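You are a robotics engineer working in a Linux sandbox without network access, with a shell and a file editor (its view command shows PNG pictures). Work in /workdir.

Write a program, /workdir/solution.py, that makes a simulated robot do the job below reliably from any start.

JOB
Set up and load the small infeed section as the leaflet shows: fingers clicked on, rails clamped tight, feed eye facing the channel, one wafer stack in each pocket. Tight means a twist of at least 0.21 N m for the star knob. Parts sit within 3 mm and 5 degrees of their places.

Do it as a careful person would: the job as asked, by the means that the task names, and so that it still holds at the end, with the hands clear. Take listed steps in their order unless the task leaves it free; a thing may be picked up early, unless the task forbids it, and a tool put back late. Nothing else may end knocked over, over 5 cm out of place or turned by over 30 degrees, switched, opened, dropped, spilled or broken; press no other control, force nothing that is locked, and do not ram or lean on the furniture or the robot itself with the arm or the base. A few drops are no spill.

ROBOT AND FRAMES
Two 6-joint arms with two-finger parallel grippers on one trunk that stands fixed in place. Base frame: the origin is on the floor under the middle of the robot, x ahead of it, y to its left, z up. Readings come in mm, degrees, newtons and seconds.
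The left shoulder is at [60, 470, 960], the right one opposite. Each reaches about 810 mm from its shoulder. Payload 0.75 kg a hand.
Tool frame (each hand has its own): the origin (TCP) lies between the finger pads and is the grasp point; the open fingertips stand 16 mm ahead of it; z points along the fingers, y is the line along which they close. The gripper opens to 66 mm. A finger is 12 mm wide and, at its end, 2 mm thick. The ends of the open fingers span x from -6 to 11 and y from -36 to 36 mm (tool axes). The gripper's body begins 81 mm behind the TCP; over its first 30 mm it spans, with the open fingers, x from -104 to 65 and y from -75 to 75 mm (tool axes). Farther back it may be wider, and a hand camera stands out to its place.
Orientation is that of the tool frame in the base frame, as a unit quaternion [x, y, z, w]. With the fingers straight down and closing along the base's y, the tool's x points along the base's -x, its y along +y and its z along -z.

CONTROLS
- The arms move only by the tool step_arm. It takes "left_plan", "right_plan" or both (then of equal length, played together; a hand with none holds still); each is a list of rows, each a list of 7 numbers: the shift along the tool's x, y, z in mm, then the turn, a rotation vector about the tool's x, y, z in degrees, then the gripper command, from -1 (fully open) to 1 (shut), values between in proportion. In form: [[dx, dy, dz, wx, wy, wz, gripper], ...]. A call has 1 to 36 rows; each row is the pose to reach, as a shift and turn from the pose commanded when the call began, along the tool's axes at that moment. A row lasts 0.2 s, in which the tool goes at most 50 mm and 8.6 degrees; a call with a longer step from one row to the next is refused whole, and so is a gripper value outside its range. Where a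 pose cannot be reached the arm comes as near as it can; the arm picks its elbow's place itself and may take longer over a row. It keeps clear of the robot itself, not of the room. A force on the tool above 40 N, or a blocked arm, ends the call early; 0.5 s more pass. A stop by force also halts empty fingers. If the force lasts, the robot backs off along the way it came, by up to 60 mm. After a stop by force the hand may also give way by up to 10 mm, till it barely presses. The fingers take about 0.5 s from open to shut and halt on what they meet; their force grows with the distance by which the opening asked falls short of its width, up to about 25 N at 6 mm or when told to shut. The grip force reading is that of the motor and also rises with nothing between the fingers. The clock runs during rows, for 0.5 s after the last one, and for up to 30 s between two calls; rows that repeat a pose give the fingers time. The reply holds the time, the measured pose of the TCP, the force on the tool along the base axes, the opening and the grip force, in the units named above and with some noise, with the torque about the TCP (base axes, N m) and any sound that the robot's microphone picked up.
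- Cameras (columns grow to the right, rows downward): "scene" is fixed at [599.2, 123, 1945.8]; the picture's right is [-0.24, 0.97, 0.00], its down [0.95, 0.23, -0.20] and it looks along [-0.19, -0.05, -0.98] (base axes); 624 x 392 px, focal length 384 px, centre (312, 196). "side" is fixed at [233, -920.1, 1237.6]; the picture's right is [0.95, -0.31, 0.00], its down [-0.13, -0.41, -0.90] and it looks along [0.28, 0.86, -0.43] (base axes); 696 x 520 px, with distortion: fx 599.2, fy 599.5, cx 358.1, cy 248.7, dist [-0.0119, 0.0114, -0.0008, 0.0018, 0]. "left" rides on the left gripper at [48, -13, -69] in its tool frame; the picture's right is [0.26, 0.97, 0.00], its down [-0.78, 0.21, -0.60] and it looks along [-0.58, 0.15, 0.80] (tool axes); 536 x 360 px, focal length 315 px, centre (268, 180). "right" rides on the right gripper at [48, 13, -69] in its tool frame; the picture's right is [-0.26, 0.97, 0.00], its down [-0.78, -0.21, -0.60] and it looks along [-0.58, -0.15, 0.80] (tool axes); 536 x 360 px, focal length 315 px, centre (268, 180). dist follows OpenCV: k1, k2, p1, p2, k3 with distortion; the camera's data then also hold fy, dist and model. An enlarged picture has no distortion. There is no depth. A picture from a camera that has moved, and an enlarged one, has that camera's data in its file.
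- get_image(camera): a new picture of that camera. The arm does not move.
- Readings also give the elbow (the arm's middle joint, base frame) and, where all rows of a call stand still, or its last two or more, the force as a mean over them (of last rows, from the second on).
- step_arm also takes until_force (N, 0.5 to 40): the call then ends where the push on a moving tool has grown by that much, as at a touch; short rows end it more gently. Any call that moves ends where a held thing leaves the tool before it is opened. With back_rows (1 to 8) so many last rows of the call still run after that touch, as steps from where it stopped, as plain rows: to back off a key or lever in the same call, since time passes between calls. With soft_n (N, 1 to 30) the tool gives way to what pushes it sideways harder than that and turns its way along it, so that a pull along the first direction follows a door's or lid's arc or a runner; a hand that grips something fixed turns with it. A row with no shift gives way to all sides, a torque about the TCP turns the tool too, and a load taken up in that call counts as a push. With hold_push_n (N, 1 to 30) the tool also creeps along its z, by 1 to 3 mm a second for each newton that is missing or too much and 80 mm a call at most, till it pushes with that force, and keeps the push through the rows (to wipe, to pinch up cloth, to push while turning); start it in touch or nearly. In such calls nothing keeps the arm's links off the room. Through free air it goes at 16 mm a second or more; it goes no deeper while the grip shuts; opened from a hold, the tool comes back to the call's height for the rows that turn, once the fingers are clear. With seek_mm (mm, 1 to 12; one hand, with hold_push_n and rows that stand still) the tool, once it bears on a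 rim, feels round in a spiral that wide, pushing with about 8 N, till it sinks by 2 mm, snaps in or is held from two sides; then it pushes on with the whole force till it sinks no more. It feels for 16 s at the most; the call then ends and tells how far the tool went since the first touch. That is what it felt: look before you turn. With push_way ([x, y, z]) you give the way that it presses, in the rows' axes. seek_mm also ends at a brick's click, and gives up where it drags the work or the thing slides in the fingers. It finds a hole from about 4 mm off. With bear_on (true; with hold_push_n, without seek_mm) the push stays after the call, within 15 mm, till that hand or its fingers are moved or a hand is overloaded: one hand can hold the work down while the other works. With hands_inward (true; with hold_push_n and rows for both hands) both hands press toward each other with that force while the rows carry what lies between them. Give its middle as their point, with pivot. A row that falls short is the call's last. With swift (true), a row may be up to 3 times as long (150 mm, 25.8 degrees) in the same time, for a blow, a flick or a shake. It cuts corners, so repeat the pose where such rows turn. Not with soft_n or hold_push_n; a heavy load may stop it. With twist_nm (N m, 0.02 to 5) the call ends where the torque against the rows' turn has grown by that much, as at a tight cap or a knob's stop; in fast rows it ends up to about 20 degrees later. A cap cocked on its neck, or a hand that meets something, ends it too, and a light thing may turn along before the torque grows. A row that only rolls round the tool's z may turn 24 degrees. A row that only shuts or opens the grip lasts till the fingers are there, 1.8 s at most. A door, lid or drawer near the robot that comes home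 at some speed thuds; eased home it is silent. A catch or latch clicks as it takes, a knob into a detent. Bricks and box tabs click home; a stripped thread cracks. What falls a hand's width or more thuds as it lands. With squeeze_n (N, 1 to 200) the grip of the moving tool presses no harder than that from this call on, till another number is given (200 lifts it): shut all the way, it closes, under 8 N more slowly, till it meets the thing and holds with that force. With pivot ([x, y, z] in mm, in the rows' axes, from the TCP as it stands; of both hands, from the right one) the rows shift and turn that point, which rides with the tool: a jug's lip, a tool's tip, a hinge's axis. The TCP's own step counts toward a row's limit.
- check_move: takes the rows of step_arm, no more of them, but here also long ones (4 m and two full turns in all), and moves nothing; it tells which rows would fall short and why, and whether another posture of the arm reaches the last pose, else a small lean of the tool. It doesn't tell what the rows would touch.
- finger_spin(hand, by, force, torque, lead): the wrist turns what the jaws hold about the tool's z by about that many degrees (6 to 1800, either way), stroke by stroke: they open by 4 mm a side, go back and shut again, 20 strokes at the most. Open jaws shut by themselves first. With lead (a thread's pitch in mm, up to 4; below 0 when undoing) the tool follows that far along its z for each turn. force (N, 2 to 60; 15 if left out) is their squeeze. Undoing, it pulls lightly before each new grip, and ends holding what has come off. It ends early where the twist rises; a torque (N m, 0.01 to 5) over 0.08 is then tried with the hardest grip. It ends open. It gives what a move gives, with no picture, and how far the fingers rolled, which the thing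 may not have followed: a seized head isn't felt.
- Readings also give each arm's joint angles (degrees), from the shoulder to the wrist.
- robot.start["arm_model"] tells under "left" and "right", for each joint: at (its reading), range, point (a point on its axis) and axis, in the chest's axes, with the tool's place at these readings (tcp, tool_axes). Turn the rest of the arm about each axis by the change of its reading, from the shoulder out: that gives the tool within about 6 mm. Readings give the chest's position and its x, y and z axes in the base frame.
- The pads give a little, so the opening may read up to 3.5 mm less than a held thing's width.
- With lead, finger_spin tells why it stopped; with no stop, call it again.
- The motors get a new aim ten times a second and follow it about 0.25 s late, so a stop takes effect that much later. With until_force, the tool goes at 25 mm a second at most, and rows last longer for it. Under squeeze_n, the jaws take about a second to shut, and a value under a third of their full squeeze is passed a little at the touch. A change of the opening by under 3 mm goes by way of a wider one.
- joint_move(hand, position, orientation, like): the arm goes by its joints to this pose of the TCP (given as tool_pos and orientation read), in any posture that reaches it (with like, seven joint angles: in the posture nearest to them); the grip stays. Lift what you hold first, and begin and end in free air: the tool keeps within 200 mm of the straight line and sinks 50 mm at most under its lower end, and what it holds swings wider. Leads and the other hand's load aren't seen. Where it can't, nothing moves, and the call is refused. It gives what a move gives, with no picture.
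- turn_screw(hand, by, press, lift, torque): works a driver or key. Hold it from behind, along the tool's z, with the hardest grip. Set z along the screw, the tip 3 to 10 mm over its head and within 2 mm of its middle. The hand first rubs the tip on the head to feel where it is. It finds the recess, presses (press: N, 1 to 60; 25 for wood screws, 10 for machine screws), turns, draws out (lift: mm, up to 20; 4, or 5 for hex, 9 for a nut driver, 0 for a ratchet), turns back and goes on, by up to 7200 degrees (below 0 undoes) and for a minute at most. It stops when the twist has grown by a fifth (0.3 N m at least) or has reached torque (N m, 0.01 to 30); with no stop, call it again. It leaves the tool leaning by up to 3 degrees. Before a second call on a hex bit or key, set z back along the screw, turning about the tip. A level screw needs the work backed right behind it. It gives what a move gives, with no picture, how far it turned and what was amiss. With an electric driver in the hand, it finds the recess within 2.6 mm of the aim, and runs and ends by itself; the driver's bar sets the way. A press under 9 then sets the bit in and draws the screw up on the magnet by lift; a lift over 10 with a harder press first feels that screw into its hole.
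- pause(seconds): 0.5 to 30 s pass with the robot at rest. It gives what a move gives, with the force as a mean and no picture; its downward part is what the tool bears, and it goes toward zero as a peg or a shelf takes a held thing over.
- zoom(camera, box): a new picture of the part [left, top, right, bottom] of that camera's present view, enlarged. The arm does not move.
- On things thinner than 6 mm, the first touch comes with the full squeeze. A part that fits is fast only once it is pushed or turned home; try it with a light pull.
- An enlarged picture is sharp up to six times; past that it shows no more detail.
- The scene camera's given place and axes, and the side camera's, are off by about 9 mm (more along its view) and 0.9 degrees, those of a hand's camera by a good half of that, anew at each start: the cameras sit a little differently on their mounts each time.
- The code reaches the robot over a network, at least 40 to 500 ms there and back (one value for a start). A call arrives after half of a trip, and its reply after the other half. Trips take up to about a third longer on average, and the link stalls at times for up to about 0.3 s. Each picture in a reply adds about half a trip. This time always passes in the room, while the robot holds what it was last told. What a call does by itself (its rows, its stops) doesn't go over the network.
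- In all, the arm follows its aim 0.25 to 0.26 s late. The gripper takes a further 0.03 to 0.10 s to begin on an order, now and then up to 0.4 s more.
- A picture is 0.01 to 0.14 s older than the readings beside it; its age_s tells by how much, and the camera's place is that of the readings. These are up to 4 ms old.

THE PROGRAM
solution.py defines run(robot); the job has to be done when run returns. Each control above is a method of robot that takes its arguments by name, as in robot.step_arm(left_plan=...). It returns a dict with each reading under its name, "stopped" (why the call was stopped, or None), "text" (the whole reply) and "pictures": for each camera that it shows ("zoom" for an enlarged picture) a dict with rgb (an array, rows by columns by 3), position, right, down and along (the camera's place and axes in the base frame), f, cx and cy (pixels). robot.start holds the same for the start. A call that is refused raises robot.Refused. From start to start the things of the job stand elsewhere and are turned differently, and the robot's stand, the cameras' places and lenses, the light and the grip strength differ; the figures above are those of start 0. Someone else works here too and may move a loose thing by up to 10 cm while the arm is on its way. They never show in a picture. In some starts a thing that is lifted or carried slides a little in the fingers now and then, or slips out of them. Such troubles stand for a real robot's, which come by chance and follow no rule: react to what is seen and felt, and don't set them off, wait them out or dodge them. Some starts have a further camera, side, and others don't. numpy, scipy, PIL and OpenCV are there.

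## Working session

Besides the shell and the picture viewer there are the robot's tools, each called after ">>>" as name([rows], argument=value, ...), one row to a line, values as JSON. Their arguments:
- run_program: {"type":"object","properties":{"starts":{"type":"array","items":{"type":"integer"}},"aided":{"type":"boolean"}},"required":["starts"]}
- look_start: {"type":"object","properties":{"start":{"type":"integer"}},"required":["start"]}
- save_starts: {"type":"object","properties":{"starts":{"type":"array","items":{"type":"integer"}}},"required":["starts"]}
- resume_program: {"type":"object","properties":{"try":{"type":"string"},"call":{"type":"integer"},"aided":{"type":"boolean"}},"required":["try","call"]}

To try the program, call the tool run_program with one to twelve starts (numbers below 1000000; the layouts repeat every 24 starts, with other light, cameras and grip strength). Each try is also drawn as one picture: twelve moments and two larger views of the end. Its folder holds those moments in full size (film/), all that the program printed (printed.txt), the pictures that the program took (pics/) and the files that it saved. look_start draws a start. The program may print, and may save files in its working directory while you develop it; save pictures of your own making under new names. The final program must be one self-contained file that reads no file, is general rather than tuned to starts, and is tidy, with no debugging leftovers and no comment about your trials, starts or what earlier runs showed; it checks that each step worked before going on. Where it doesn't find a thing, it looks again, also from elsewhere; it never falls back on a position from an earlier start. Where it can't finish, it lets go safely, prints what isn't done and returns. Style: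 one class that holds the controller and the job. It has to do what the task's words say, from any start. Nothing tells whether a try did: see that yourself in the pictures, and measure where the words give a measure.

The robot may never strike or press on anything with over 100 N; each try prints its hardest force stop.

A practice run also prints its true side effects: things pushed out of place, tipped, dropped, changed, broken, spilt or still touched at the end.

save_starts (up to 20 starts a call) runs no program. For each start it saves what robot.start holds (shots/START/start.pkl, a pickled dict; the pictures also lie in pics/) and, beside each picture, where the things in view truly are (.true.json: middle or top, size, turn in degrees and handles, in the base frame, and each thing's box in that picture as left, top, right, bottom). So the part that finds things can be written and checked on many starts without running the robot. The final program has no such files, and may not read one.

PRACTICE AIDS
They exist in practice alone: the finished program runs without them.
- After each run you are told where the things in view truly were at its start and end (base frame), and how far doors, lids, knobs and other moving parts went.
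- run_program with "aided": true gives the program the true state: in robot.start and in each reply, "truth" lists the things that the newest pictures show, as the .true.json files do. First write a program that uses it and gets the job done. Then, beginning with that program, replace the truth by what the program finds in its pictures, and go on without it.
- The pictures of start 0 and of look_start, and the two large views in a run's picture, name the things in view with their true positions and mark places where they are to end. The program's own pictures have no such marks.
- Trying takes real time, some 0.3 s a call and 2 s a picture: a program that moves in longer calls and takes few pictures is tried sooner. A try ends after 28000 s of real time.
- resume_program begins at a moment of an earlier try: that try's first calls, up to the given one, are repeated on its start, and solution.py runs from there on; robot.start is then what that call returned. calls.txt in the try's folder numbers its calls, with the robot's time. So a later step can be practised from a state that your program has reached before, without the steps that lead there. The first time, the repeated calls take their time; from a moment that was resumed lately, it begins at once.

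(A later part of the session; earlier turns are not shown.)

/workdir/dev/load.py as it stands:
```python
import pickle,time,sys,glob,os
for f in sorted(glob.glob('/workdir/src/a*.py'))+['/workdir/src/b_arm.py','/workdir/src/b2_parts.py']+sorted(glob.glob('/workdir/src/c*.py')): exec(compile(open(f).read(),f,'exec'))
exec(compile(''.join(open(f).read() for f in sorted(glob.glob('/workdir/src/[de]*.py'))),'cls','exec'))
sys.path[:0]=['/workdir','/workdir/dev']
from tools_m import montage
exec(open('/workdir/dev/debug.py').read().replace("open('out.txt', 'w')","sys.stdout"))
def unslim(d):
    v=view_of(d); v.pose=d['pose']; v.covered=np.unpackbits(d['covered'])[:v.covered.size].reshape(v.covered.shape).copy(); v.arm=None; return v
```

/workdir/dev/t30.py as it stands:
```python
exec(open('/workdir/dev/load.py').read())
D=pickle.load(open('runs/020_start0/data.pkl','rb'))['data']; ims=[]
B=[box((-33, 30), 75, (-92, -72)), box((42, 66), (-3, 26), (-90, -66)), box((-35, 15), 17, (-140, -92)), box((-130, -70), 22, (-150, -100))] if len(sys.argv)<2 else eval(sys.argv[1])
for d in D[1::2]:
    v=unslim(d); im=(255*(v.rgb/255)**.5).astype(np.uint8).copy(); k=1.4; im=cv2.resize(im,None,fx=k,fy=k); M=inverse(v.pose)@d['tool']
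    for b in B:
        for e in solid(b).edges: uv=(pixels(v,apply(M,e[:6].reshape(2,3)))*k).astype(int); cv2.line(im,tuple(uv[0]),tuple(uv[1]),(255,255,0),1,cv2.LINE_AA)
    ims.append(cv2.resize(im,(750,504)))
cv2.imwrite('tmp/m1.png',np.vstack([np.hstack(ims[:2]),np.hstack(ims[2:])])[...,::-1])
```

View /workdir/tmp/m1.png

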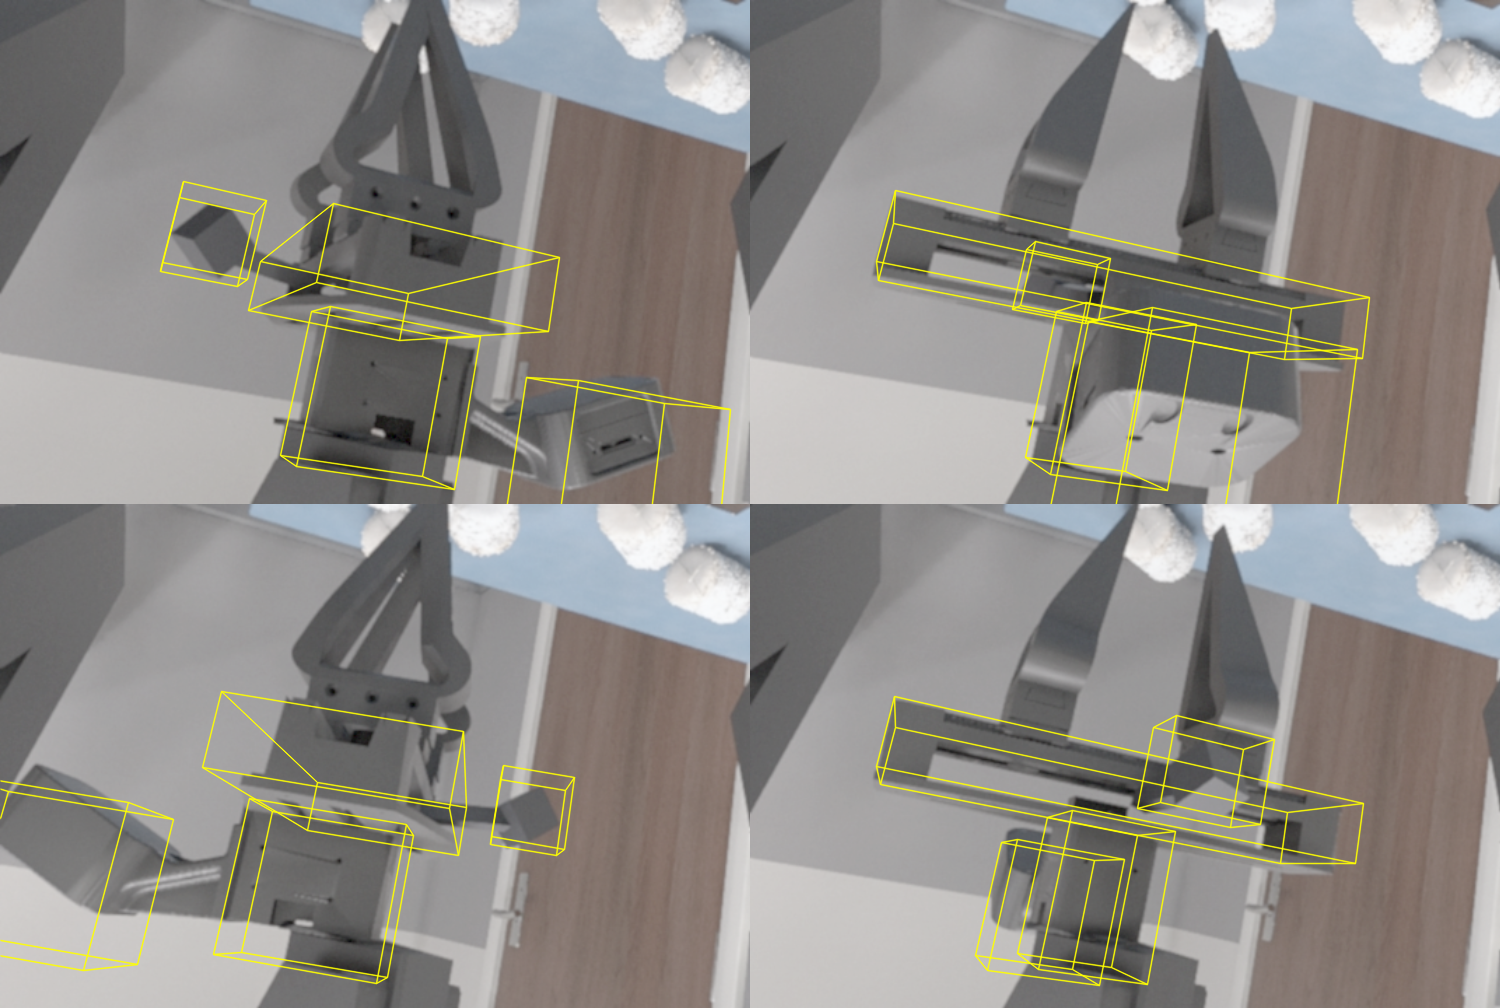

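```bash
cd /workdir && python dev/t30.py "[apply(CAMERA_MOUNTS['right'],box(11,7.5,(-15.5,-2))), box((-26, 20), 75, (-95, -72)), apply(shift(-80,0,-115)@turn('y',25),box(22,22,13))]"; python -c "
import cv2; im=cv2.imread('/workdir/tmp/m1.png'); cv2.imwrite('/workdir/tmp/m1.png',cv2.resize(im,None,fx=.85,fy=.85,interpolation=cv2.INTER_AREA))"
```

```text
(no output)
```

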